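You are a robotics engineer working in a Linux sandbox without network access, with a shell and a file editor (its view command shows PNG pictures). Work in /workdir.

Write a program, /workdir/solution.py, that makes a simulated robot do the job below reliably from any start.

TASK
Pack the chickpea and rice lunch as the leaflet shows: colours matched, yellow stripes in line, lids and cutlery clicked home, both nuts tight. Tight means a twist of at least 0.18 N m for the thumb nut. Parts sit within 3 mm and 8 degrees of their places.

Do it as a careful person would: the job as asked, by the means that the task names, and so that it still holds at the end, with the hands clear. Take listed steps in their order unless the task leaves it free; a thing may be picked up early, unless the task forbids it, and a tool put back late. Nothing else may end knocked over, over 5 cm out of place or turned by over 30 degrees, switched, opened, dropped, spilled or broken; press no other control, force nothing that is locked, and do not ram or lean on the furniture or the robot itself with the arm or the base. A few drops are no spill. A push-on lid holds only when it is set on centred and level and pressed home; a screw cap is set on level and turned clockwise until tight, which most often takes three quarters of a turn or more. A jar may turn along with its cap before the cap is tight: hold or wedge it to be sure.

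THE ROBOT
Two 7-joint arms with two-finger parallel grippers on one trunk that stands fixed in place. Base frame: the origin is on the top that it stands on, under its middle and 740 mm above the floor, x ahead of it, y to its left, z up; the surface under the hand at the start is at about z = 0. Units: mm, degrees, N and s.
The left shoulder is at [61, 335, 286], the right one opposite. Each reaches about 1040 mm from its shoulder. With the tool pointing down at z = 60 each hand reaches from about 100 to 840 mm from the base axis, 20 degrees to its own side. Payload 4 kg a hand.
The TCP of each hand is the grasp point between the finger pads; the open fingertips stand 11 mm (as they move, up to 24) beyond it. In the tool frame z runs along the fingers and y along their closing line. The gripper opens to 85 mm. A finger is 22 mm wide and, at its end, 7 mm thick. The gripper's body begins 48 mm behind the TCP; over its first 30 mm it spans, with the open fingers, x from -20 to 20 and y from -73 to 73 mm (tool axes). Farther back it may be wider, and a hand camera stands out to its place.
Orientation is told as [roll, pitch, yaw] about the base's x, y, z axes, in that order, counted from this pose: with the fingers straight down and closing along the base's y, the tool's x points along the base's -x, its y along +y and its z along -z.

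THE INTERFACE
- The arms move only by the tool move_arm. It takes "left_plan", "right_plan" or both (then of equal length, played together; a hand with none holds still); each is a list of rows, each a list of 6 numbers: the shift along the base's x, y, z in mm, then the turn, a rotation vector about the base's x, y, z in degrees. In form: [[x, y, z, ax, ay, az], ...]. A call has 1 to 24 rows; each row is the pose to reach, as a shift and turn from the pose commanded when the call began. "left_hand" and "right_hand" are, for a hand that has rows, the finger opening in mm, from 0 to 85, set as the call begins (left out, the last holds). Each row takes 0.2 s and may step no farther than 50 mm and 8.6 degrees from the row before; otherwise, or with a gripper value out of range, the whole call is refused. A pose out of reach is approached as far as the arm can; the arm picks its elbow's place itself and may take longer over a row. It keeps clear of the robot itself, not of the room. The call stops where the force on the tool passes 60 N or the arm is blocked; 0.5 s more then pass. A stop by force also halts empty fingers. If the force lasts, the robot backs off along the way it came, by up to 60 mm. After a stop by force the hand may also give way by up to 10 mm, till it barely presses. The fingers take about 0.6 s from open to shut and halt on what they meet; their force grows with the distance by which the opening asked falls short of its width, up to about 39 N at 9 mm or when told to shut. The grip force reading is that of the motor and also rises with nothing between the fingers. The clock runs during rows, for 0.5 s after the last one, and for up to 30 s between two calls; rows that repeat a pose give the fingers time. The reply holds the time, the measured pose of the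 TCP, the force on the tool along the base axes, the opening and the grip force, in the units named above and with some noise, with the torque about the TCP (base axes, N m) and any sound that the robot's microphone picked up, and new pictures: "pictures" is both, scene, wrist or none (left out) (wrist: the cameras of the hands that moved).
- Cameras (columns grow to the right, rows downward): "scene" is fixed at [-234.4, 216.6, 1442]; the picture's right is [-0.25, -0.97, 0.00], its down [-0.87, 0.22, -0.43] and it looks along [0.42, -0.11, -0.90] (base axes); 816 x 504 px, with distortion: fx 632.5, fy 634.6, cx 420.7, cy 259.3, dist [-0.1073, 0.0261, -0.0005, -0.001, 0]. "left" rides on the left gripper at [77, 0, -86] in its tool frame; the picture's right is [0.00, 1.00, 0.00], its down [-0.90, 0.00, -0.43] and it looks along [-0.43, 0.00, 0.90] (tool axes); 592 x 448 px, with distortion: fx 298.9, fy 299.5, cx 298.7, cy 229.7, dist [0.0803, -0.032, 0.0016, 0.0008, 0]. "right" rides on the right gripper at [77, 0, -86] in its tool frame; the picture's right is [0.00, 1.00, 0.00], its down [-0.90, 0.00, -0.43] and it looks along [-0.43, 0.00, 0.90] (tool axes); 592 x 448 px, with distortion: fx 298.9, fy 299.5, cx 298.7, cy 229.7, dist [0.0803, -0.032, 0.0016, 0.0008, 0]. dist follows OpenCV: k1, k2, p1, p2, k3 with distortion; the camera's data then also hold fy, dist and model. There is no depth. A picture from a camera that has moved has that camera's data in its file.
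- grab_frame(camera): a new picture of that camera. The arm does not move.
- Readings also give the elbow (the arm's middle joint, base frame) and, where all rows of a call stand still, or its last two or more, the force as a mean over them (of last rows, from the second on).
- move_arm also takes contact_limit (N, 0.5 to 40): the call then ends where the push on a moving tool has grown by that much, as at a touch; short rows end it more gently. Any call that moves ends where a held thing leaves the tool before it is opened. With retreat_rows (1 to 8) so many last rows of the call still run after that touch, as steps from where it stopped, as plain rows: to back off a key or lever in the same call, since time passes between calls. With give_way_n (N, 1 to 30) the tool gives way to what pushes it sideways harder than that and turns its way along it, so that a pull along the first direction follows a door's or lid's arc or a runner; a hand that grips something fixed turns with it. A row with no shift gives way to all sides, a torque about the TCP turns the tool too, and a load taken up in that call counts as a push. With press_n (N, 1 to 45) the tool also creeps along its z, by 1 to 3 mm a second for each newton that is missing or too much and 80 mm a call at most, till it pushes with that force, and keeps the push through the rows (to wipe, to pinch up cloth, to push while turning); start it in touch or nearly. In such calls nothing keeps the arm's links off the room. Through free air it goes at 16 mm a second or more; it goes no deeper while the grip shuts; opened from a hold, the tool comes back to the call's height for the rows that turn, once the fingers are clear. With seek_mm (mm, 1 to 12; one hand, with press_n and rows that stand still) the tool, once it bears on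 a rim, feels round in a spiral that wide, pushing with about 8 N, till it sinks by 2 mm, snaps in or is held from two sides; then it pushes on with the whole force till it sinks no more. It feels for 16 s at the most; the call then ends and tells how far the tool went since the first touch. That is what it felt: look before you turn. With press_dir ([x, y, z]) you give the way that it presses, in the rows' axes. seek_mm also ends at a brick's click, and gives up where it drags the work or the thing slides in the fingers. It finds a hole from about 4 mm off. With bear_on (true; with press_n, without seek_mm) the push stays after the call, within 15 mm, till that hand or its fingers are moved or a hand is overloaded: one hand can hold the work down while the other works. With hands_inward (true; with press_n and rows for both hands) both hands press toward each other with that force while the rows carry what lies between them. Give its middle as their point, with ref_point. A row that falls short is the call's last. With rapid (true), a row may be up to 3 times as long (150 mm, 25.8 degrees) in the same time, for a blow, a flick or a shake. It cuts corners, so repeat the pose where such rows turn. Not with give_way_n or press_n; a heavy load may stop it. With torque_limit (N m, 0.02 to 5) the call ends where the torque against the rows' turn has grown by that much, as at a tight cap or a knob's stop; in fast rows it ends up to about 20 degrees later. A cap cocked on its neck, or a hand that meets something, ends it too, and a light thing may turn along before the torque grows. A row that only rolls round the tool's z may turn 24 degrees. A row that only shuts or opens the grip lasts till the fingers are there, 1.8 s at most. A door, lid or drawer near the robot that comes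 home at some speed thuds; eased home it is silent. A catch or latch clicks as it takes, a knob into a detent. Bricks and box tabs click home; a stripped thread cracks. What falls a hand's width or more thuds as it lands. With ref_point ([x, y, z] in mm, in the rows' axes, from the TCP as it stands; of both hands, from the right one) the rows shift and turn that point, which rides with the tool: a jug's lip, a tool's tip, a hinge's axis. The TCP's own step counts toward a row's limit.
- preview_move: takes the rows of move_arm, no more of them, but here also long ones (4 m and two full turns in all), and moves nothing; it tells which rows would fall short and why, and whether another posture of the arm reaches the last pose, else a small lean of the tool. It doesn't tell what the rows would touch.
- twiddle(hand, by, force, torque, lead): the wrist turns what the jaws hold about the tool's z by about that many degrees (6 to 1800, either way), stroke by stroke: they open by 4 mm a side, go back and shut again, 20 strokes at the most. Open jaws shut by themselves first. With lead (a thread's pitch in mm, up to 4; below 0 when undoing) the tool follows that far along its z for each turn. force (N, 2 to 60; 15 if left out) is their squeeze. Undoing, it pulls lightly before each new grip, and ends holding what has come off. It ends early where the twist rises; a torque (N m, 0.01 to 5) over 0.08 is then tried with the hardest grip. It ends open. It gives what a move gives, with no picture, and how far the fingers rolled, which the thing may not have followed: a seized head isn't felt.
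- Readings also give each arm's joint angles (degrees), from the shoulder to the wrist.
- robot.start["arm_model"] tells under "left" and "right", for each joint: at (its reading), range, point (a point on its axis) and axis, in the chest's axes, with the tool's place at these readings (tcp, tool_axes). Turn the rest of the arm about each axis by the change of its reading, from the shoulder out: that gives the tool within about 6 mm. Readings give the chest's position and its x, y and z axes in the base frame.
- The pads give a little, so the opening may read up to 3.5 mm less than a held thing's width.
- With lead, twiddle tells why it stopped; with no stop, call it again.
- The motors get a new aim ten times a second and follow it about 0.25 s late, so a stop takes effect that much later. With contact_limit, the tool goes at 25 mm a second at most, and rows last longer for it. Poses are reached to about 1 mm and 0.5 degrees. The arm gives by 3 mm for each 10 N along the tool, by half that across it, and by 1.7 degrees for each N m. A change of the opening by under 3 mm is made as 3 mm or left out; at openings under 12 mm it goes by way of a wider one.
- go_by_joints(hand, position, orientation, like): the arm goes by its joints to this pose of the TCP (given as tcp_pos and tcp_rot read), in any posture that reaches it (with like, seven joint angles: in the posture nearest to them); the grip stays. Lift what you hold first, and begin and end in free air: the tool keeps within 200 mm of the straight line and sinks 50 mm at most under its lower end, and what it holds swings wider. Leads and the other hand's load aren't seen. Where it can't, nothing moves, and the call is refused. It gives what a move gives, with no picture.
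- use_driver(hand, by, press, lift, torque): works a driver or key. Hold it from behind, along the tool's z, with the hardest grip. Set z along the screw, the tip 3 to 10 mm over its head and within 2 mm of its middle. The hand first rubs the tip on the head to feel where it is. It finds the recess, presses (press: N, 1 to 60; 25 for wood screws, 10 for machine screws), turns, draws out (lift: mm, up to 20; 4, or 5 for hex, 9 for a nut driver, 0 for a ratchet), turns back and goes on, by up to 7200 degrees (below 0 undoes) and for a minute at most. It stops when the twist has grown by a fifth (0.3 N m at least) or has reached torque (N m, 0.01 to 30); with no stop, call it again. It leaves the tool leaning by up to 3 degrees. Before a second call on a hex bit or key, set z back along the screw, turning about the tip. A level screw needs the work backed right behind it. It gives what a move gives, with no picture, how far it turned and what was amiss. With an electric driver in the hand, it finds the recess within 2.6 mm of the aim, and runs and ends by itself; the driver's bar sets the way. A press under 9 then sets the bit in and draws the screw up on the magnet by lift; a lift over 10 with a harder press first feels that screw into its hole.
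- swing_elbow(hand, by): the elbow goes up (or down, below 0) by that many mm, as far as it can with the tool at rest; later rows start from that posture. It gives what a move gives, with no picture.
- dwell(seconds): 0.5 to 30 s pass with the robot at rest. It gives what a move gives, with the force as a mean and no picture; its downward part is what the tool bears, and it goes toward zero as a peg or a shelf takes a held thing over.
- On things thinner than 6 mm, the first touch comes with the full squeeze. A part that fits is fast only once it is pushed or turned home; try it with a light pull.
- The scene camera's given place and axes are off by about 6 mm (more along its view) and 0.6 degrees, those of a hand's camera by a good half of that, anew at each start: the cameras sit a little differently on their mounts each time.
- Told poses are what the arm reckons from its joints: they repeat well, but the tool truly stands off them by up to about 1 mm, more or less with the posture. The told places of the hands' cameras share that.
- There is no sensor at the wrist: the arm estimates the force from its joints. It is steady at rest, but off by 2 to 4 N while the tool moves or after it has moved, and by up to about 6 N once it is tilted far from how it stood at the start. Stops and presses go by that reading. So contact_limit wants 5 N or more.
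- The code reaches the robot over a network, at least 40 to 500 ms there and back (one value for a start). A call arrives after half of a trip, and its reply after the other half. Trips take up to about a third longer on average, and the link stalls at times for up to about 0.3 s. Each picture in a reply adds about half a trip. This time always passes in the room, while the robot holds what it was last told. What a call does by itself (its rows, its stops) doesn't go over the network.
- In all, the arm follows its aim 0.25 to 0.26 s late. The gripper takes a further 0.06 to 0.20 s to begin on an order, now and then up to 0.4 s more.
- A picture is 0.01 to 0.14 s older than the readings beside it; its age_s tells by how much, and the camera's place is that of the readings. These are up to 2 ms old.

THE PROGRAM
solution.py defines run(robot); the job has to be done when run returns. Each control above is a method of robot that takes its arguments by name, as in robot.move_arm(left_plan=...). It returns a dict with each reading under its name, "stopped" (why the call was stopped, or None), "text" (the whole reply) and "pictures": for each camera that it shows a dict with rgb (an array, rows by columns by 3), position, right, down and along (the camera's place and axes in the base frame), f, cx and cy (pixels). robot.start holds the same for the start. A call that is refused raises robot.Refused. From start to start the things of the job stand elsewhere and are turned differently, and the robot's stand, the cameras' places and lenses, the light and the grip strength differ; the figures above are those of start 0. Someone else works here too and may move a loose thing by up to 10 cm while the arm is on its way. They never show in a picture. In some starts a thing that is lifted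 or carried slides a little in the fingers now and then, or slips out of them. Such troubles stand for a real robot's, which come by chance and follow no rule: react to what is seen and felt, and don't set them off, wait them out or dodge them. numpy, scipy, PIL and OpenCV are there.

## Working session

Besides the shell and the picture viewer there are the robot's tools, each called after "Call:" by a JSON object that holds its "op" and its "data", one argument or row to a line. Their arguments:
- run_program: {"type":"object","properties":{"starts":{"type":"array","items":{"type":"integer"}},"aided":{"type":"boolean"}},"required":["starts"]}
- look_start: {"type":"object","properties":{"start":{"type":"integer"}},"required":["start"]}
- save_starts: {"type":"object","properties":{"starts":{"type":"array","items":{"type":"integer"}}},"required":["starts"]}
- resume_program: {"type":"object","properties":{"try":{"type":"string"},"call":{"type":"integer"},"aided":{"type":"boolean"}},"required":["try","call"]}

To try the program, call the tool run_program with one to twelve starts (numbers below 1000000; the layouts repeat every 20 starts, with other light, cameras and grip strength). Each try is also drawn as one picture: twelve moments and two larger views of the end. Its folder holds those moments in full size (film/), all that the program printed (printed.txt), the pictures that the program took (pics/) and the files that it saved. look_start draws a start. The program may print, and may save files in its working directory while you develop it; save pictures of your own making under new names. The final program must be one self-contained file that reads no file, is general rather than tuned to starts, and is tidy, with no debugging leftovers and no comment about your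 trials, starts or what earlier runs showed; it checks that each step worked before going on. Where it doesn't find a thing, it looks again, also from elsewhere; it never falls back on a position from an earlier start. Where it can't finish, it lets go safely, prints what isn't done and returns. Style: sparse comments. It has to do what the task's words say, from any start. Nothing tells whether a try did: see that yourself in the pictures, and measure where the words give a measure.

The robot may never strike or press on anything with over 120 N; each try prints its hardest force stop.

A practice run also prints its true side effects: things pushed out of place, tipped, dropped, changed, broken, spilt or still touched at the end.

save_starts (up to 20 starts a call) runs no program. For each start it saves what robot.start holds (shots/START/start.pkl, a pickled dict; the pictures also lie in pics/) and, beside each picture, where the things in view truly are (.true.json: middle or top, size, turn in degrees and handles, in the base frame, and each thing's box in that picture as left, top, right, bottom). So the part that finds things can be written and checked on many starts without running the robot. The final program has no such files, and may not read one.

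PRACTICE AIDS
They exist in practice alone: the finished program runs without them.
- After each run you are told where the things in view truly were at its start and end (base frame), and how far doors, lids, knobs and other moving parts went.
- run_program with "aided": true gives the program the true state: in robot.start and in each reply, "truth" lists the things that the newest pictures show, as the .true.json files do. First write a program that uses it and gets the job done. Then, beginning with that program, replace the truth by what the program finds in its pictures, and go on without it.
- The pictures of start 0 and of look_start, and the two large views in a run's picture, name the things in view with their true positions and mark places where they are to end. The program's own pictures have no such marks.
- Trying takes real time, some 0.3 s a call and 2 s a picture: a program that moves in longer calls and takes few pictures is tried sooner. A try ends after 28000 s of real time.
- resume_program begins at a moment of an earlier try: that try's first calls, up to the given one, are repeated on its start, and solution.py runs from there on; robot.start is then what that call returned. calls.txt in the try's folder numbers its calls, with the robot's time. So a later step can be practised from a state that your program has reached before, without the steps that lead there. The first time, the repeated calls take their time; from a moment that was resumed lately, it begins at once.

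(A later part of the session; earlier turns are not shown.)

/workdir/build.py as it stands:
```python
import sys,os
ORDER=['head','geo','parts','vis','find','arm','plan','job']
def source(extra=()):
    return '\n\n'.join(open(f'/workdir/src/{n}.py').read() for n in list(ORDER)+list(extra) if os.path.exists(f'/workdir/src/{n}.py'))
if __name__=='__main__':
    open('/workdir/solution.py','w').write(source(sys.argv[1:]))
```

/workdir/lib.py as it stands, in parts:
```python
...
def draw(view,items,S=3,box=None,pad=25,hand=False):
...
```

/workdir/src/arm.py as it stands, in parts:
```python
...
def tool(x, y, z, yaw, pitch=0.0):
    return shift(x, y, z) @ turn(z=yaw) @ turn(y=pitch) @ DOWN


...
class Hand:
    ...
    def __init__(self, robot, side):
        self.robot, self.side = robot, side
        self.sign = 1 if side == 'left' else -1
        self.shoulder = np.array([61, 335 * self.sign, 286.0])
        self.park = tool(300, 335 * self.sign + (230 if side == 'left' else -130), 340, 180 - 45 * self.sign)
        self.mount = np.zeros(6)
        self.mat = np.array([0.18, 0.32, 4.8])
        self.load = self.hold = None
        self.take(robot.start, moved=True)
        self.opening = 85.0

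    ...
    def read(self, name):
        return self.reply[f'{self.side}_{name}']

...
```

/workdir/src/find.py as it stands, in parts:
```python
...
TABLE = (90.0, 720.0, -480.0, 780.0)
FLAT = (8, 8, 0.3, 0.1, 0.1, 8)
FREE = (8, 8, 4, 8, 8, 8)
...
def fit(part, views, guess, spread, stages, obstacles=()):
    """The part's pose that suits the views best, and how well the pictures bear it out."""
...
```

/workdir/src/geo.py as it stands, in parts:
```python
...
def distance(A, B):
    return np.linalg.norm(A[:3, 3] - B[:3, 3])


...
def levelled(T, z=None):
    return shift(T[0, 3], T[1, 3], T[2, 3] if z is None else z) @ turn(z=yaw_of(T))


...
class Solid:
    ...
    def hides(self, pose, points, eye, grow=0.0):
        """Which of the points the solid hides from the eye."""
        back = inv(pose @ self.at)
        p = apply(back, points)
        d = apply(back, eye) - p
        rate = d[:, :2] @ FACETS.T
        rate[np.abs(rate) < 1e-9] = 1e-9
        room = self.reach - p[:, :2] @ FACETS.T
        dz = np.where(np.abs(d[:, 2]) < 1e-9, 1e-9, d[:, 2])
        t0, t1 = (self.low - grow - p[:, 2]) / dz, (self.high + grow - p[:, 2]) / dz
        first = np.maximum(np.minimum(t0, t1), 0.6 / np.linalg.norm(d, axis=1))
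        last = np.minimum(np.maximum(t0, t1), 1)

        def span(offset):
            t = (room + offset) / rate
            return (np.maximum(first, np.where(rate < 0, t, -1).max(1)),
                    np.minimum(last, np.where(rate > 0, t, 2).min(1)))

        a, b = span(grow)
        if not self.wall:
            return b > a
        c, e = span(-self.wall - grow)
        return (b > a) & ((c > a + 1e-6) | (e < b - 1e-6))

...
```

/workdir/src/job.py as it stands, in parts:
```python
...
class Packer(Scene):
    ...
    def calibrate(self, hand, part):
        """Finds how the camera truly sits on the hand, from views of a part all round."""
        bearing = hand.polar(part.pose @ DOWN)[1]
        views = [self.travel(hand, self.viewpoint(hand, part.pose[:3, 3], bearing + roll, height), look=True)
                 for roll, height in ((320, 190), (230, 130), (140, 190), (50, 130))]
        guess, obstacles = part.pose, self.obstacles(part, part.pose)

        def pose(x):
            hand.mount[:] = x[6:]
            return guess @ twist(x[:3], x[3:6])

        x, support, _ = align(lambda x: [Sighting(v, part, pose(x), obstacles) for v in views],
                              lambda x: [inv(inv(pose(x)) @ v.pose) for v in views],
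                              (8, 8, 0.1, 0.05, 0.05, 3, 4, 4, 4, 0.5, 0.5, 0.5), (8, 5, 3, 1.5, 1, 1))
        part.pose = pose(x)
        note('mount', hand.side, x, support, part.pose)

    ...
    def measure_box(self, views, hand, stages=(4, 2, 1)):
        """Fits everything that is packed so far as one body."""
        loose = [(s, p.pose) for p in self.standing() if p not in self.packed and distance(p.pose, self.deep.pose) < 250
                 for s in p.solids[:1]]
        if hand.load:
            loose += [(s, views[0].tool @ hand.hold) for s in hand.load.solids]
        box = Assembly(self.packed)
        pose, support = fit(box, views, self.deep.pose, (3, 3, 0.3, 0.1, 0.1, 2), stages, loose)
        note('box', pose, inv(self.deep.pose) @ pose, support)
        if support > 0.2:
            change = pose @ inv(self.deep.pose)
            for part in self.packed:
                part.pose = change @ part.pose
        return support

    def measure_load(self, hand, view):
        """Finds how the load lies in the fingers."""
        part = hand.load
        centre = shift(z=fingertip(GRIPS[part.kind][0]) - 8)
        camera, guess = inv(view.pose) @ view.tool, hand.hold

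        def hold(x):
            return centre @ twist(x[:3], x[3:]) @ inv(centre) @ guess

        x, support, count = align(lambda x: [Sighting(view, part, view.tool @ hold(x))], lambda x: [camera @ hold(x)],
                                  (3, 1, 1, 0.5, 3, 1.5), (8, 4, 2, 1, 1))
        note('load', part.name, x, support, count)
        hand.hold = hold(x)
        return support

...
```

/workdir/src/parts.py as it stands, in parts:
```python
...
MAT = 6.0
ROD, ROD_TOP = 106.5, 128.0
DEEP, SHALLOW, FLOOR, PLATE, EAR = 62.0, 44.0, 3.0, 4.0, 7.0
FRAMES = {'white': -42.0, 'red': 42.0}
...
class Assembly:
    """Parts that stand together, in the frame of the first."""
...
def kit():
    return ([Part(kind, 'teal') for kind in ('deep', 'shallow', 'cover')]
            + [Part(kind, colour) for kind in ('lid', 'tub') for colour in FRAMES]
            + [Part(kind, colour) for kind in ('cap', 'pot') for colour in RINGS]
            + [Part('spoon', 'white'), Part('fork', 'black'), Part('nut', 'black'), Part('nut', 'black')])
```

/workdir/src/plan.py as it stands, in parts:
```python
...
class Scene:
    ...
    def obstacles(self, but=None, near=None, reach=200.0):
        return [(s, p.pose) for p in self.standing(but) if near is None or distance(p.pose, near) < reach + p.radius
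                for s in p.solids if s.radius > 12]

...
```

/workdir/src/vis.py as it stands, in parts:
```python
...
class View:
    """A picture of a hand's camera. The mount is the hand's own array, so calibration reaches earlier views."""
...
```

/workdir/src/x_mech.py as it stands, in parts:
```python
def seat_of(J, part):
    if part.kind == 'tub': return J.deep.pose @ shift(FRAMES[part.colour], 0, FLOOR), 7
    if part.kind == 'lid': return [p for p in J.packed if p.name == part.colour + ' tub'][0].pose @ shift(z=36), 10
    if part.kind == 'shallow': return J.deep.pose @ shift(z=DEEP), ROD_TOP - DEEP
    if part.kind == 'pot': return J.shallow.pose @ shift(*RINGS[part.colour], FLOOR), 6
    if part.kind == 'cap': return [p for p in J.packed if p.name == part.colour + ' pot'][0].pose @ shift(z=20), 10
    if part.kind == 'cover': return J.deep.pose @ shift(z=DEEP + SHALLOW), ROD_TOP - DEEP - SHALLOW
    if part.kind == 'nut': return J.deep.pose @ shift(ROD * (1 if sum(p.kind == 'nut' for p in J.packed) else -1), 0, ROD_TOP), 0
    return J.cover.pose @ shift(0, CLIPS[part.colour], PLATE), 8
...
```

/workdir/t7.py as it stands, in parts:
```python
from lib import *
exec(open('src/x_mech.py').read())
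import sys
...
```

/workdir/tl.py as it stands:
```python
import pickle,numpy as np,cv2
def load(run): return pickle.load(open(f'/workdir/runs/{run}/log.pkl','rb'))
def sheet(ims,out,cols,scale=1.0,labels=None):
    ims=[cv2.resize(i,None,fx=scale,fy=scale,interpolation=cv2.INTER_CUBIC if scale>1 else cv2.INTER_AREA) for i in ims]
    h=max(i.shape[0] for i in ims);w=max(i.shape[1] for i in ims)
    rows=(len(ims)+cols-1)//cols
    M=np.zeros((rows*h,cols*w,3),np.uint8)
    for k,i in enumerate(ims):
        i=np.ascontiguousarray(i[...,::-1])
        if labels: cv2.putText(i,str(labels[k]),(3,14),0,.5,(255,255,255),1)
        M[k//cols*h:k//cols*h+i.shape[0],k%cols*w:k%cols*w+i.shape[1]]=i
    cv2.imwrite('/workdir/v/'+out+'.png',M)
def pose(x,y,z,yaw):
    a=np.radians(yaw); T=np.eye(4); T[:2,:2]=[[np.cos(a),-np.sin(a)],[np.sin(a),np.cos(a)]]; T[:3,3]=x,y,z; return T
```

```bash
cd /workdir; tail -n +10 runs/007_start4/log.txt | cut -c1-190; tail -n 1 runs/007_start4/replies.txt; tail -22 runs/007_start4/replies.txt | cut -c1-250
```

```text
  view 9 call 17 right [462.3 -209.5 197.5 y-22.8 t0.2] (-0.45 0.14 -0.25) [3, 23, -19, 101, 9, 58, 132]
  view 10 call 19 right [462.9 -209.8 137.8 y-112.6 t0.1] (0.15 -0.16 0.05) [17, 27, 1, 106, -1, 47, 52]
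  view 11 call 21 right [462.7 -209.6 198.0 y157.3 t0.0] (-0.05 0.04 0.25) [32, 22, 22, 102, -10, 58, -30]
  view 12 call 23 right [462.6 -209.8 137.6 y67.3 t0.1] (-0.15 -0.16 -0.15) [45, 31, 41, 107, -26, 52, -104]
mount right (2.41 4.05 0.00 -0.01 -0.01 -0.05 1.67 1.23 2.58 -0.10 0.31 0.15) 0.72 [466.5 -212.5 7.7 y-97.2 t0.1]
  view 13 call 27 left [468.5 153.8 200.4 y-64.5 t0.1] (0.09 0.04 0.10) [25, 24, 2, 96, -1, 60, -138]
  view 14 call 28 left [468.4 154.0 170.3 y-154.1 t0.2] (-0.01 0.24 0.00) [10, 28, -19, 98, 11, 55, -59]
  view 15 call 29 left [468.0 153.7 200.2 y115.9 t0.2] (-0.41 -0.06 -0.10) [-5, 31, -43, 95, 23, 63, 20]
  view 16 call 30 left [468.1 153.9 170.3 y25.7 t0.1] (-0.31 0.14 0.00) [-15, 43, -64, 98, 42, 67, 93]
mount left (3.22 -4.65 0.00 -0.04 -0.10 0.04 2.61 -0.67 1.73 0.50 0.21 -0.15) 0.76 [463.8 150.5 10.3 y-88.9 t0.2]
===== white tub 2.23 left [0.0 21.0 47.8 y-90.0 t0.0]
  view 17 call 33 left [323.5 542.8 151.1 y-53.6 t0.1] (-0.24 0.32 -0.04) [-35, 17, 6, 120, -2, 44, -84]
  view 18 call 34 left [291.0 587.8 95.8 y-53.6 t0.1] (-0.51 0.30 0.28) [-45, 24, 5, 122, -4, 33, -74]
measure white tub [300.7 574.8 10.4 y35.9 t0.7] 0.78 [300.5 574.2 8.5 y35.8 t0.1] 0.59
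grip white tub 51.80 45.10 [-1.6, 1.1, -0.6]
  view 19 call 38 left [287.6 591.8 97.8 y-54.1 t0.8] (-0.24 0.05 -0.29) [-45, 24, 6, 123, -5, 33, -71]
load white tub (-0.46 0.65 -0.04 0.32 0.09 -0.00) 0.56 216
  view 20 call 40 left [484.3 193.1 127.2 y-178.9 t0.4] (-0.26 -0.08 -0.07) [-2, 34, -28, 102, 20, 50, -37]
load white tub (-0.18 -0.02 0.24 0.23 -0.34 -0.15) 0.71 205
box [463.6 150.0 10.2 y-88.8 t0.1] [0.3 -0.7 -0.3 y0.0 t0.3] 0.56
    hover [-0.2 0.1 66.2 y0.1 t0.3] F [-1.2, 2.1, -1.4] M [-0.25, -0.24, 0.0] gap 51.80 aim (0.26 0.08 0.07)
  view 21 call 41 left [484.1 192.7 72.8 y-178.9 t0.4] (-0.01 -0.26 0.80) [1, 39, -25, 105, 23, 41, -40]
load white tub (0.70 0.04 -0.74 0.18 0.56 0.07) 0.66 208
box [464.1 149.3 10.8 y-88.9 t0.2] [0.7 0.4 0.6 y-0.1 t0.1] 0.55
    hover [-0.7 0.4 11.8 y0.1 t0.7] F [-1.5, 0.2, -1.8] M [0.04, -0.17, 0.03] gap 51.80 aim (0.01 0.26 -0.80)
  view 22 call 42 left [484.1 192.6 71.4 y-178.9 t0.7] (0.03 0.21 -0.43) [0, 39, -25, 104, 23, 42, -39]
load white tub (0.01 0.00 -0.07 0.07 0.06 -0.00) 0.66 208
box [464.2 149.5 10.8 y-88.8 t0.2] [-0.2 0.1 -0.0 y0.1 t0.1] 0.56
    hover [-0.1 -0.1 10.7 y-0.0 t0.2] F [-0.9, 0.3, -1.5] M [-0.01, -0.18, 0.07] gap 51.80 aim (-0.03 -0.21 0.43)
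    z8.0 [-0.1 -0.0 8.3 y-0.0 t0.2] F [-0.1, 1.4, -2.2] M [-0.2, -0.12, 0.07] gap 51.80 aim (0.02 0.10 -0.32)
    z6.5 [-0.1 -0.0 6.4 y-0.0 t0.2] F [0.0, 1.6, -1.5] M [-0.2, -0.03, 0.14] gap 51.80 aim (0.02 0.10 0.08)
    z5.0 [0.0 0.1 5.0 y-0.0 t0.2] F [0.5, 1.3, -1.7] M [-0.11, 0.1, 0.09] gap 51.80 aim (-0.08 0.20 -0.02)
    z3.5 [-0.1 0.0 3.3 y-0.0 t0.2] F [-0.1, -0.1, -2.1] M [0.06, -0.04, 0.08] gap 51.80 aim (0.02 0.10 0.18)
    z2.0 [0.1 0.1 2.0 y-0.0 t0.2] F [0.1, -0.2, -2.4] M [0.12, -0.07, 0.03] gap 51.80 aim (-0.08 0.30 -0.02)
    z0.5 [0.2 0.6 1.6 y-0.0 t0.4] F [0.8, -0.4, 1.0] M [0.07, -0.07, 0.03] gap 51.80 aim (-0.48 0.50 -1.12)
    z0.0 [0.2 0.5 1.6 y-0.0 t0.4] F [1.2, -0.6, 1.4] M [0.06, -0.08, 0.02] gap 51.80 aim (-0.38 0.50 -1.62)
    z-1.5 [0.1 0.5 1.5 y-0.0 t0.5] F [0.0, -0.3, 4.5] M [0.12, -0.05, 0.02] gap 51.80 aim (-0.38 0.50 -3.02)
    z-3.0 [0.3 0.6 1.5 y-0.0 t0.5] F [-1.2, 0.2, 8.7] M [0.13, -0.02, 0.03] gap 51.80 aim (-0.48 0.60 -4.52)
  view 23 call 53 left [484.2 192.4 62.3 y-178.9 t0.7] (-0.02 -0.30 4.62) [1, 40, -25, 104, 23, 40, -40]
  view 24 call 55 left [478.3 192.1 185.5 y-178.9 t0.3] (-0.06 0.40 0.26) [-2, 28, -30, 97, 16, 59, -34]
  view 25 call 56 left [423.4 190.5 170.3 y-178.9 t0.1] (0.03 -0.12 0.06) [-3, 24, -32, 108, 16, 52, -38]
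box [464.2 150.3 10.5 y-88.9 t0.1] [-0.8 -0.0 -0.3 y-0.1 t0.1] 0.63
RESULT white tub [0.6 -0.1 1.0 y-0.0 t0.4] 0.87
===== red tub 3.03 left [0.0 21.0 47.8 y90.0 t0.0]
  view 26 call 57 left [311.3 461.2 150.0 y175.7 t0.0] (-0.59 0.04 -0.29) [-52, 13, -29, 128, 10, 41, 21]
  view 27 call 58 left [367.1 457.1 94.1 y175.6 t0.0] (0.19 -0.34 -0.04) [-40, 26, -23, 124, 18, 33, 8]
measure red tub [351.2 458.5 10.4 y86.1 t0.4] 0.77 [349.9 459.2 7.5 y86.2 t0.1] 0.63
grip red tub 51.80 44.10 [-1.1, -0.2, 2.0]
  view 28 call 62 left [330.1 459.8 98.1 y176.1 t0.4] (-0.11 -0.43 -0.10) [-45, 22, -24, 130, 16, 31, 13]
load red tub (0.20 -0.25 -0.18 0.37 0.45 -0.08) 0.73 215
  view 29 call 64 left [443.7 107.9 128.1 y-178.9 t0.5] (-0.28 -0.59 0.22) [9, 34, -31, 102, 21, 50, -50]
load red tub (0.25 -0.03 -0.14 0.33 -0.41 -0.00) 0.74 209
box [464.0 150.5 10.9 y-88.7 t0.1] [-0.1 -0.1 0.4 y0.2 t0.0] 0.45
    hover [-0.6 0.2 65.8 y-0.1 t0.3] F [-1.5, 2.4, -1.8] M [-0.36, -0.19, -0.12] gap 51.80 aim (0.28 0.59 -0.22)
  view 30 call 65 left [443.2 109.0 73.6 y-178.9 t0.8] (-0.42 0.41 0.45) [11, 39, -28, 106, 26, 41, -54]
load red tub (-0.48 -0.48 0.90 -0.07 -2.34 -0.45) 0.70 204
box [464.2 150.9 11.4 y-88.8 t0.1] [-0.5 0.2 0.5 y-0.1 t0.1] 0.38
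    hover [0.5 2.4 9.3 y0.4 t2.2] F [-0.3, 2.0, -3.4] M [-0.29, 0.05, 0.13] gap 51.80 aim (0.42 -0.41 -0.45)
  view 31 call 66 left [443.0 108.2 74.7 y-179.4 t2.5] (-0.65 -0.29 0.21) [12, 38, -27, 107, 28, 39, -56]
load red tub (0.04 0.01 0.02 -0.05 -0.14 -0.05) 0.71 204
box [463.9 150.8 11.6 y-88.8 t0.1] [0.2 -0.4 0.2 y-0.0 t0.1] 0.43
    hover [-0.2 0.4 11.0 y0.0 t0.3] F [-0.5, 2.6, -3.0] M [-0.31, -0.03, 0.01] gap 51.80 aim (0.65 0.29 -0.21)
    z8.0 [-0.1 0.4 7.9 y0.0 t0.1] F [0.0, 2.6, -2.6] M [-0.29, -0.06, 0.1] gap 51.80 aim (0.50 0.18 0.15)
    z6.5 [-0.0 0.2 7.0 y0.0 t0.1] F [0.1, 2.3, -2.2] M [-0.26, 0.02, -0.01] gap 51.80 aim (0.30 0.08 -0.45)
    z5.0 [0.2 0.1 5.2 y0.0 t0.1] F [-0.6, 1.3, -1.8] M [-0.1, -0.08, -0.06] gap 51.80 aim (0.20 -0.12 -0.15)
    z3.5 [-0.0 -0.0 3.6 y0.0 t0.1] F [-0.7, 1.5, -2.7] M [-0.2, -0.08, -0.05] gap 51.80 aim (0.10 0.08 -0.05)
    z2.0 [-0.3 0.2 2.3 y0.0 t0.1] F [-2.2, 0.1, -0.8] M [-0.01, -0.07, 0.0] gap 51.80 aim (0.30 0.38 -0.25)
    z0.5 [0.1 0.5 1.7 y0.1 t0.3] F [-3.1, -0.5, 0.3] M [0.12, -0.08, 0.0] gap 51.80 aim (0.70 0.08 -1.15)
    z0.0 [0.2 0.5 1.6 y0.1 t0.4] F [-4.8, -0.9, 1.6] M [0.13, -0.15, -0.01] gap 51.80 aim (0.80 -0.02 -1.45)
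    z-1.5 [0.1 0.6 1.2 y0.1 t0.5] F [-5.6, -0.8, 3.3] M [0.09, -0.23, -0.01] gap 51.80 aim (1.00 0.18 -2.55)
    z-3.0 [-0.1 0.9 0.0 y0.1 t0.4] F [-4.6, -0.4, 5.7] M [0.17, 0.07, -0.03] gap 51.80 aim (0.60 0.18 -3.15)
  view 32 call 77 left [442.7 108.2 63.9 y-179.3 t2.2] (-0.50 -0.08 3.25) [13, 39, -26, 108, 28, 38, -57]
  view 33 call 79 left [478.8 109.2 184.3 y-179.5 t0.2] (-0.04 0.26 -0.30) [8, 33, -32, 91, 18, 62, -44]
  view 34 call 80 left [424.0 108.6 184.9 y-179.5 t0.1] (0.16 0.21 0.30) [7, 28, -34, 100, 18, 58, -48]
box [463.9 150.7 10.5 y-88.9 t0.1] [0.1 -0.0 -1.2 y-0.1 t0.1] 0.58
RESULT red tub [-1.1 0.4 -0.3 y-0.2 t1.0] 0.87
===== white lid 2.19 right [0.0 21.0 21.7 y90.0 t0.0]
Traceback (most recent call last):
  File "solution.py", line 1205, in run
    do(J, name)
    ~~^^^^^^^^^
  File "solution.py", line 1165, in do
    J.inspect(hand, part, grip)
    ~~~~~~~~~^^^^^^^^^^^^^^^^^^
  File "solution.py", line 1089, in inspect
    views = [self.travel(hand, self.viewpoint(hand, part.pose[:3, 3], yaw_of(pose), 140, 40), 85, look=True)]
             ~~~~~~~~~~~^^^^^^^^^^^^^^^^^^^^^^^^^^^^^^^^^^^^^^^^^^^^^^^^^^^^^^^^^^^^^^^^^^^^^^^^^^^^^^^^^^^^
  File "solution.py", line 955, in travel
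    view = hand.follow(path, opening, look)
  File "solution.py", line 818, in follow
    raise Trouble(f'the {self.side} arm did not get through ({stopped or "it fell short"})')
<run_path>.Trouble: the right arm did not get through (it fell short)

chest axes: [[1.0, 0.0, 0.0], [0.0, 1.0, 0.0], [0.0, 0.0, 1.0]]
chest axes: [[1.0, 0.0, 0.0], [0.0, 1.0, 0.0], [0.0, 0.0, 1.0]]
84 move_arm {'right_hand': 85.0, 'pictures': 'wrist'} => t: 214.8
left_tcp_pos: [299.7, 564.6, 340.0]
left_tcp_rot: [-0.2, 0.2, 135.2]
left_force: [-0.8, 0.5, -2.0]
left_moment: [-0.04, -0.06, -0.03]
left_finger_gap: 85.1
left_grip_force: 0.0
left_joint angles: [-62.6, 4.2, -19.3, 96.4, 1.2, 79.5, 88.0]
left_elbow: [67.9, 357.9, 705.8]
right_tcp_pos: [163.7, 271.3, 323.1]
right_tcp_rot: [0.1, -0.2, -125.0]
right_force: [-0.6, 0.2, -0.7]
right_moment: [-0.1, -0.17, -0.01]
right_finger_gap: 85.1
right_grip_force: 0.0
right_joint angles: [87.7, 46.4, 26.4, 35.1, -19.1, 101.3, -17.7]
right_elbow: [78.0, -24.0, 573.9]
right hand out of reach, approached as far as the arm can: row 9 (row 9: the arm would meet the other arm; short by 4.0 mm and 0.0 degrees)
right joints allow a turn about the tool's z of: [170.0, -40.0]
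chest position: [-0.1, 0.2, 285.9]
chest axes: [[1.0, 0.0, 0.0], [0.0, 1.0, 0.0], [0.0, 0.0, 1.0]]
```

```bash
cd /workdir; cat >> lib.py <<'EOF'
def runviews(run):
    out=[]
    for d in pickle.load(open(f'/workdir/runs/{run}/views.pkl','rb')):
        v=View(dict(d['pic'],rgb=cv2.imdecode(d['pic']['rgb'],1)),d['tcp'],d['gap'],d['mount'],d['mat']); v.d=d; v.side=d['side']; out.append(v)
    return out
def state_of(v):
    K=kit(); packed=[]
    for p,(n,pose,pk) in zip(K,v.d['parts']):
        p.pose=pose
        if pk: packed.append(p)
    load=next((p for p in K if p.name==v.d['load'] and p.pose is None),None)
    return K,packed,load
def overlay(v,S=2,box=None):
    K,packed,load=state_of(v); items=[]; obs=[]
    if load: items.append((load,v.tool@v.d['hold'],[])); obs=[(s,v.tool@v.d['hold']) for s in load.solids]
    if packed[0].pose is not None: items.append((Assembly(packed),packed[0].pose,obs))
    items+=[(p,p.pose,obs) for p in K if p not in packed and p.pose is not None and distance(p.pose,v.tool)<200]
    return draw(v,items,S,box or [0,0,592,448])
EOF
cat > sv.py <<'EOF'
from lib import *
import sys
V=runviews(sys.argv[1]); ids=[int(a) for a in sys.argv[2].split(',')]; mode=sys.argv[3] if len(sys.argv)>3 else 'o'
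S=float(sys.argv[4]) if len(sys.argv)>4 else 1.5; box=[int(a) for a in sys.argv[5].split(',')] if len(sys.argv)>5 else [0,0,592,448]
ims=[overlay(V[i],S,box) if mode=='o' else cv2.resize(V[i].rgb.astype(np.uint8)[box[1]:box[3],box[0]:box[2]],None,fx=S,fy=S,interpolation=cv2.INTER_CUBIC) for i in ids]
sheet(ims,'a',min(len(ims),max(1,int(1850/ims[0].shape[1]))),labels=ids)
EOF
python3 sv.py 007_start4 22,29,30,31
```

```text
(no output)
```

View /workdir/v/a.png

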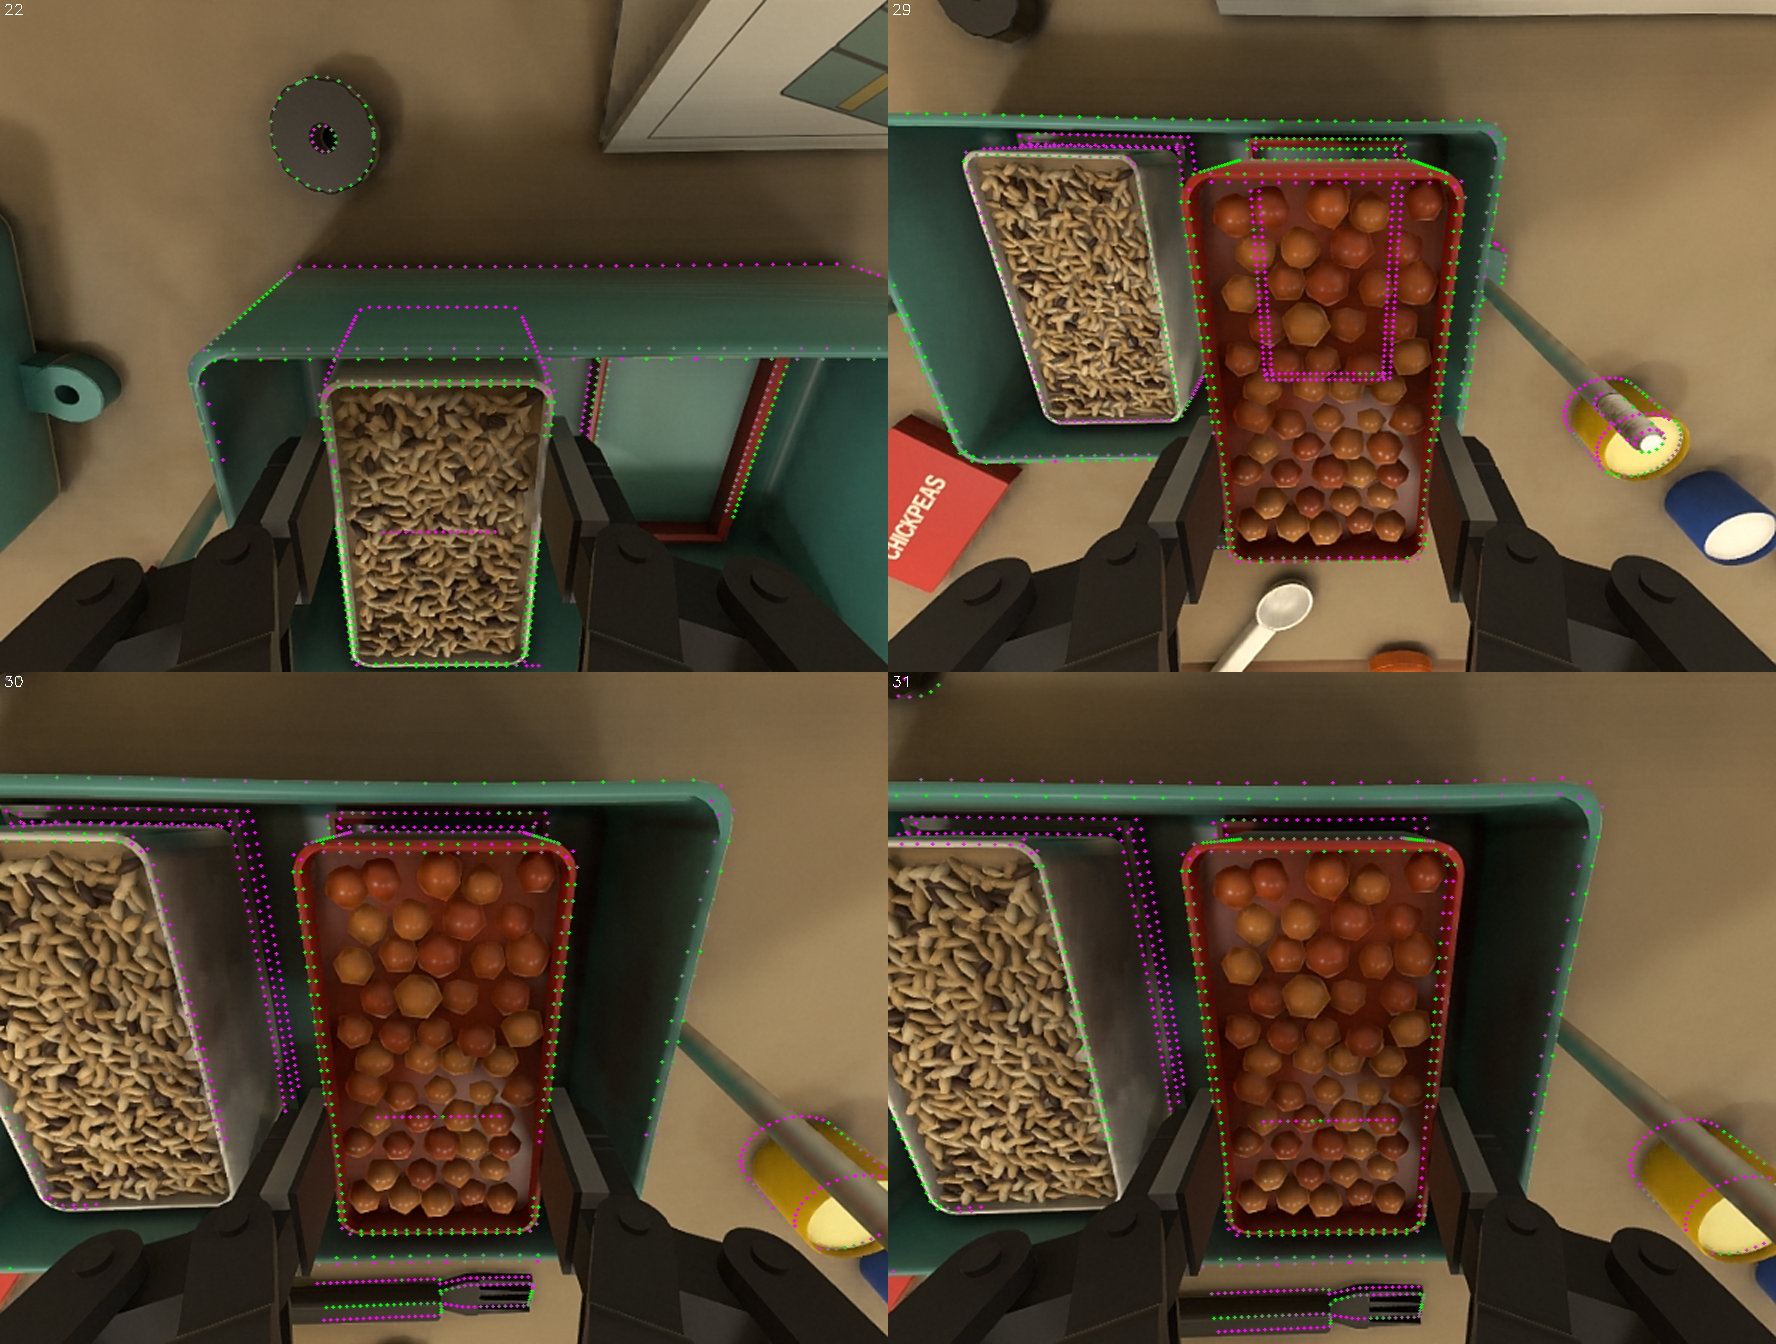

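```bash
cd /workdir; python3 - <<'EOF'
s=open('src/geo.py').read()
s=s.replace('''        return (b > a) & ((c > a + 1e-6) | (e < b - 1e-6))''','''        sunk = np.minimum(p[:, 2] + a * dz, p[:, 2] + b * dz) < self.low + self.floor - 0.5
        return (b > a) & ((c > a + 1e-6) | (e < b - 1e-6) | sunk)''')
open('src/geo.py','w').write(s)
s=open('src/parts.py').read()
s=s.replace("62.0, 44.0, 3.0, 4.0, 7.0","62.0, 44.0, 4.0, 4.0, 7.0")
open('src/parts.py','w').write(s)
s=open('src/arm.py').read()
s=s.replace("tool(300, 335 * self.sign + (230 if side == 'left' else -130), 340, 180 - 45 * self.sign)","tool(210, 835 * self.sign, 400, 180 + 60 * self.sign)")
open('src/arm.py','w').write(s)
s=open('src/job.py').read()
s=s.replace("guess, obstacles = part.pose, self.obstacles(part, part.pose)","guess, obstacles = levelled(part.pose, MAT), self.obstacles(part, part.pose)")
s=s.replace("(8, 8, 0.1, 0.05, 0.05, 3, 4, 4, 4, 0.5, 0.5, 0.5)","(8, 8, 0.01, 0.02, 0.02, 3, 4, 4, 4, 0.5, 0.5, 0.5)")
s=s.replace("(3, 1, 1, 0.5, 3, 1.5), (8, 4, 2, 1, 1))","(2, 0.5, 0.1, 0.1, 0.1, 1), (4, 2, 1, 1))")
s=s.replace("(3, 3, 0.3, 0.1, 0.1, 2), stages, loose)","(3, 3, 0.1, 0.01, 0.01, 2), stages, loose)").replace("fit(box, views, self.deep.pose,","fit(box, views, levelled(self.deep.pose, MAT),")
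open('src/job.py','w').write(s)
s=open('src/find.py').read()
s=s.replace("FLAT = (8, 8, 0.3, 0.1, 0.1, 8)","FLAT = (8, 8, 0.05, 0.03, 0.03, 8)")
open('src/find.py','w').write(s)
s=open('src/x_mech.py').read()
s=s.replace("FLOOR), 7","FLOOR), 6")
open('src/x_mech.py','w').write(s)
EOF
python3 build.py x_log x_mech
```

```text
(no output)
```

Call:
{"op": "run_program", "data": {
  "starts": [4]
}}

```text
start 4: the program ran to its end; ended at 245 s after 89 calls; force stops 0; side effects: none; picture: runs/008_start4/film.png
truly, at the start (base frame, mm): deep lunch tier middle [464.0, 151.0, 70.0], turned -89.0 degrees; rice tub middle [300.0, 574.0, 29.0], turned 36.0 degrees; chickpea tub middle [351.0, 459.0, 29.0], turned 86.0 degrees; shallow lunch tier middle [497.0, 420.0, 28.0], turned -101.0 degrees; cilantro pot middle [344.0, -186.0, 21.0], turned 10.0 degrees; lemon pot middle [389.0, -39.0, 21.0], turned -71.0 degrees; yogurt pot middle [335.0, -103.0, 21.0], turned 116.0 degrees; chili pot middle [192.0, -18.0, 21.0], turned -4.0 degrees; lunch box cover middle [466.0, -212.0, 24.0], turned -97.0 degrees; rice tub lid middle [187.0, 306.0, 12.0], turned -35.0 degrees; chickpea tub lid middle [327.0, 327.0, 12.0], turned -129.0 degrees; green pot cap middle [182.0, -171.0, 11.0], turned -45.0 degrees; yellow pot cap middle [276.0, -302.0, 10.0], turned 75.0 degrees; blue pot cap middle [254.0, -86.0, 12.0], turned -89.0 degrees; orange pot cap middle [180.0, 54.0, 11.0], turned 70.0 degrees; lunch spoon middle [213.0, 155.0, 12.0], turned -31.0 degrees
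truly, at the end (base frame, mm): deep lunch tier middle [464.0, 151.0, 70.0], turned -89.0 degrees; rice tub middle [464.0, 192.0, 33.0], turned -89.0 degrees; chickpea tub middle [465.0, 109.0, 33.0], turned 91.0 degrees; shallow lunch tier middle [497.0, 420.0, 28.0], turned -101.0 degrees; cilantro pot middle [344.0, -186.0, 21.0], turned 10.0 degrees; lemon pot middle [389.0, -39.0, 21.0], turned -71.0 degrees; yogurt pot middle [335.0, -103.0, 21.0], turned 116.0 degrees; chili pot middle [192.0, -18.0, 21.0], turned -4.0 degrees; lunch box cover middle [466.0, -212.0, 24.0], turned -97.0 degrees; rice tub lid middle [187.0, 306.0, 12.0], turned -35.0 degrees; chickpea tub lid middle [327.0, 327.0, 12.0], turned -129.0 degrees; green pot cap middle [182.0, -171.0, 11.0], turned -45.0 degrees; yellow pot cap middle [276.0, -302.0, 10.0], turned 75.0 degrees; blue pot cap middle [254.0, -86.0, 12.0], turned -89.0 degrees; orange pot cap middle [180.0, 54.0, 11.0], turned 70.0 degrees; lunch spoon middle [213.0, 155.0, 12.0], turned -31.0 degrees
```

```bash
cd /workdir; d=$(ls -d runs/* | tail -1); grep -E "mount|measure" $d/log.txt | cut -c1-150; sed -n '/== white lid/,$p' $d/log.txt | grep -vE "^  view|^box|^load|measure" | cut -c1-130 | sed 's/ M \[.*gap/ gap/' | head -120
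```

```text
mount right (2.20 3.81 0.00 -0.00 -0.00 -0.07 1.80 0.75 4.32 -0.04 0.30 0.13) 0.72 [466.4 -212.5 6.0 y-97.1 t0.0]
mount left (3.85 -4.48 0.00 0.00 -0.01 -0.31 2.65 -1.89 5.70 0.64 0.18 0.07) 0.76 [463.8 150.4 6.0 y-89.2 t0.0]
measure white tub [300.7 574.8 6.6 y35.7 t0.9] 0.76 [300.4 574.1 6.0 y35.7 t0.0] 0.72
measure red tub [351.0 458.4 5.9 y86.0 t0.4] 0.73 [351.0 458.7 6.0 y85.9 t0.0] 0.73
===== white lid 2.74 right [0.0 21.0 22.5 y90.0 t0.0]
Traceback (most recent call last):
  File "solution.py", line 1206, in run
    do(J, name)
    ~~^^^^^^^^^
  File "solution.py", line 1166, in do
    J.inspect(hand, part, grip)
    ~~~~~~~~~^^^^^^^^^^^^^^^^^^
  File "solution.py", line 1090, in inspect
    views = [self.travel(hand, self.viewpoint(hand, part.pose[:3, 3], yaw_of(pose), 140, 40), 85, look=True)]
             ~~~~~~~~~~~^^^^^^^^^^^^^^^^^^^^^^^^^^^^^^^^^^^^^^^^^^^^^^^^^^^^^^^^^^^^^^^^^^^^^^^^^^^^^^^^^^^^
  File "solution.py", line 956, in travel
    view = hand.follow(path, opening, look)
  File "solution.py", line 819, in follow
    raise Trouble(f'the {self.side} arm did not get through ({stopped or "it fell short"})')
<run_path>.Trouble: the right arm did not get through (it fell short)
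```

```bash
cd /workdir; d=$(ls -d runs/* | tail -1); tail -22 $d/replies.txt | cut -c1-200 | grep -vE "force|moment|gap|chest"; grep -E "RESULT|hover" $d/log.txt | cut -c1-60; ls $d $d/film
```

```text
89 move_arm {'right_hand': 85.0, 'pictures': 'wrist'} => t: 244.8
left_tcp_pos: [210.8, 834.6, 399.7]
left_tcp_rot: [-0.1, 0.1, -120.1]
left_joint angles: [-70.4, 31.2, 7.1, 47.3, -3.7, 101.7, 15.8]
left_elbow: [127.9, 538.0, 645.2]
right_tcp_pos: [163.5, 272.8, 322.8]
right_tcp_rot: [0.1, -0.2, -124.9]
right_joint angles: [85.2, 46.1, 17.4, 34.4, -12.7, 100.8, -20.2]
right_elbow: [90.8, -27.1, 575.9]
right joints allow a turn about the tool's z of: [160.0, -210.0]
    hover [0.0 0.1 65.8 y0.3 t0.2] F [-0.8, 0.6, -3.7] M [-0
    hover [-0.7 -0.1 9.7 y-0.1 t0.1] F [-1.1, 0.9, -1.9] M [
    hover [0.2 0.3 10.0 y-0.1 t0.1] F [-1.5, 0.6, -2.7] M [-
RESULT white tub [0.2 0.2 -0.5 y-0.3 t0.2] 0.89
    hover [-0.1 0.1 66.4 y0.0 t0.2] F [0.1, 0.7, -1.3] M [-0
    hover [-0.1 -0.1 9.7 y0.1 t0.2] F [-0.3, 0.7, -1.3] M [-
    hover [-0.1 -0.2 9.9 y0.1 t0.2] F [-0.2, 0.7, -1.3] M [-
RESULT red tub [0.5 0.2 -0.9 y0.3 t1.0] 0.86
runs/008_start4:
calls.txt
film
film.png
log.txt
pics
printed.txt
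replies.txt
solution.py
views.pkl

runs/008_start4/film:
00_0s.png
01_23s.png
02_36s.png
03_56s.png
04_79s.png
05_90s.png
06_108s.png
07_126s.png
08_155s.png
09_183s.png
10_208s.png
11_245s.png
```

```bash
cd /workdir; d=$(ls -d runs/* | tail -1); tail -3 $d/calls.txt | cut -c1-600; grep -A22 "^88 " $d/replies.txt | grep -E "right|^8" | cut -c1-250; tail -8 $d/replies.txt | cut -c1-250
```

```text
87 240.4 s move_arm
88 244.0 s move_arm
89 244.8 s move_arm
88 move_arm {'right_hand': 85.0} => t: 244.0
right_tcp_pos: [163.4, 272.8, 322.8]
right_tcp_rot: [0.1, -0.2, -124.9]
right_force: [0.2, 0.4, -2.1]
right_moment: [0.0, 0.04, 0.02]
right_finger_gap: 85.1
right_grip_force: 0.1
right_joint angles: [85.2, 46.1, 17.4, 34.4, -12.7, 100.8, -20.2]
right_elbow: [90.8, -27.1, 575.9]
right hand out of reach, approached as far as the arm can: row 11 (row 11: the arm would meet the other arm; short by 23.0 mm and 0.0 degrees)
right joints allow a turn about the tool's z of: [160.0, -210.0]
89 move_arm {'right_hand': 85.0, 'pictures': 'wrist'} => t: 244.8
right_moment: [-0.01, 0.04, 0.01]
right_finger_gap: 85.1
right_grip_force: 0.0
right_joint angles: [85.2, 46.1, 17.4, 34.4, -12.7, 100.8, -20.2]
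right_elbow: [90.8, -27.1, 575.9]
right joints allow a turn about the tool's z of: [160.0, -210.0]
chest position: [-0.1, 0.2, 285.9]
chest axes: [[1.0, 0.0, 0.0], [0.0, 1.0, 0.0], [0.0, 0.0, 1.0]]
```

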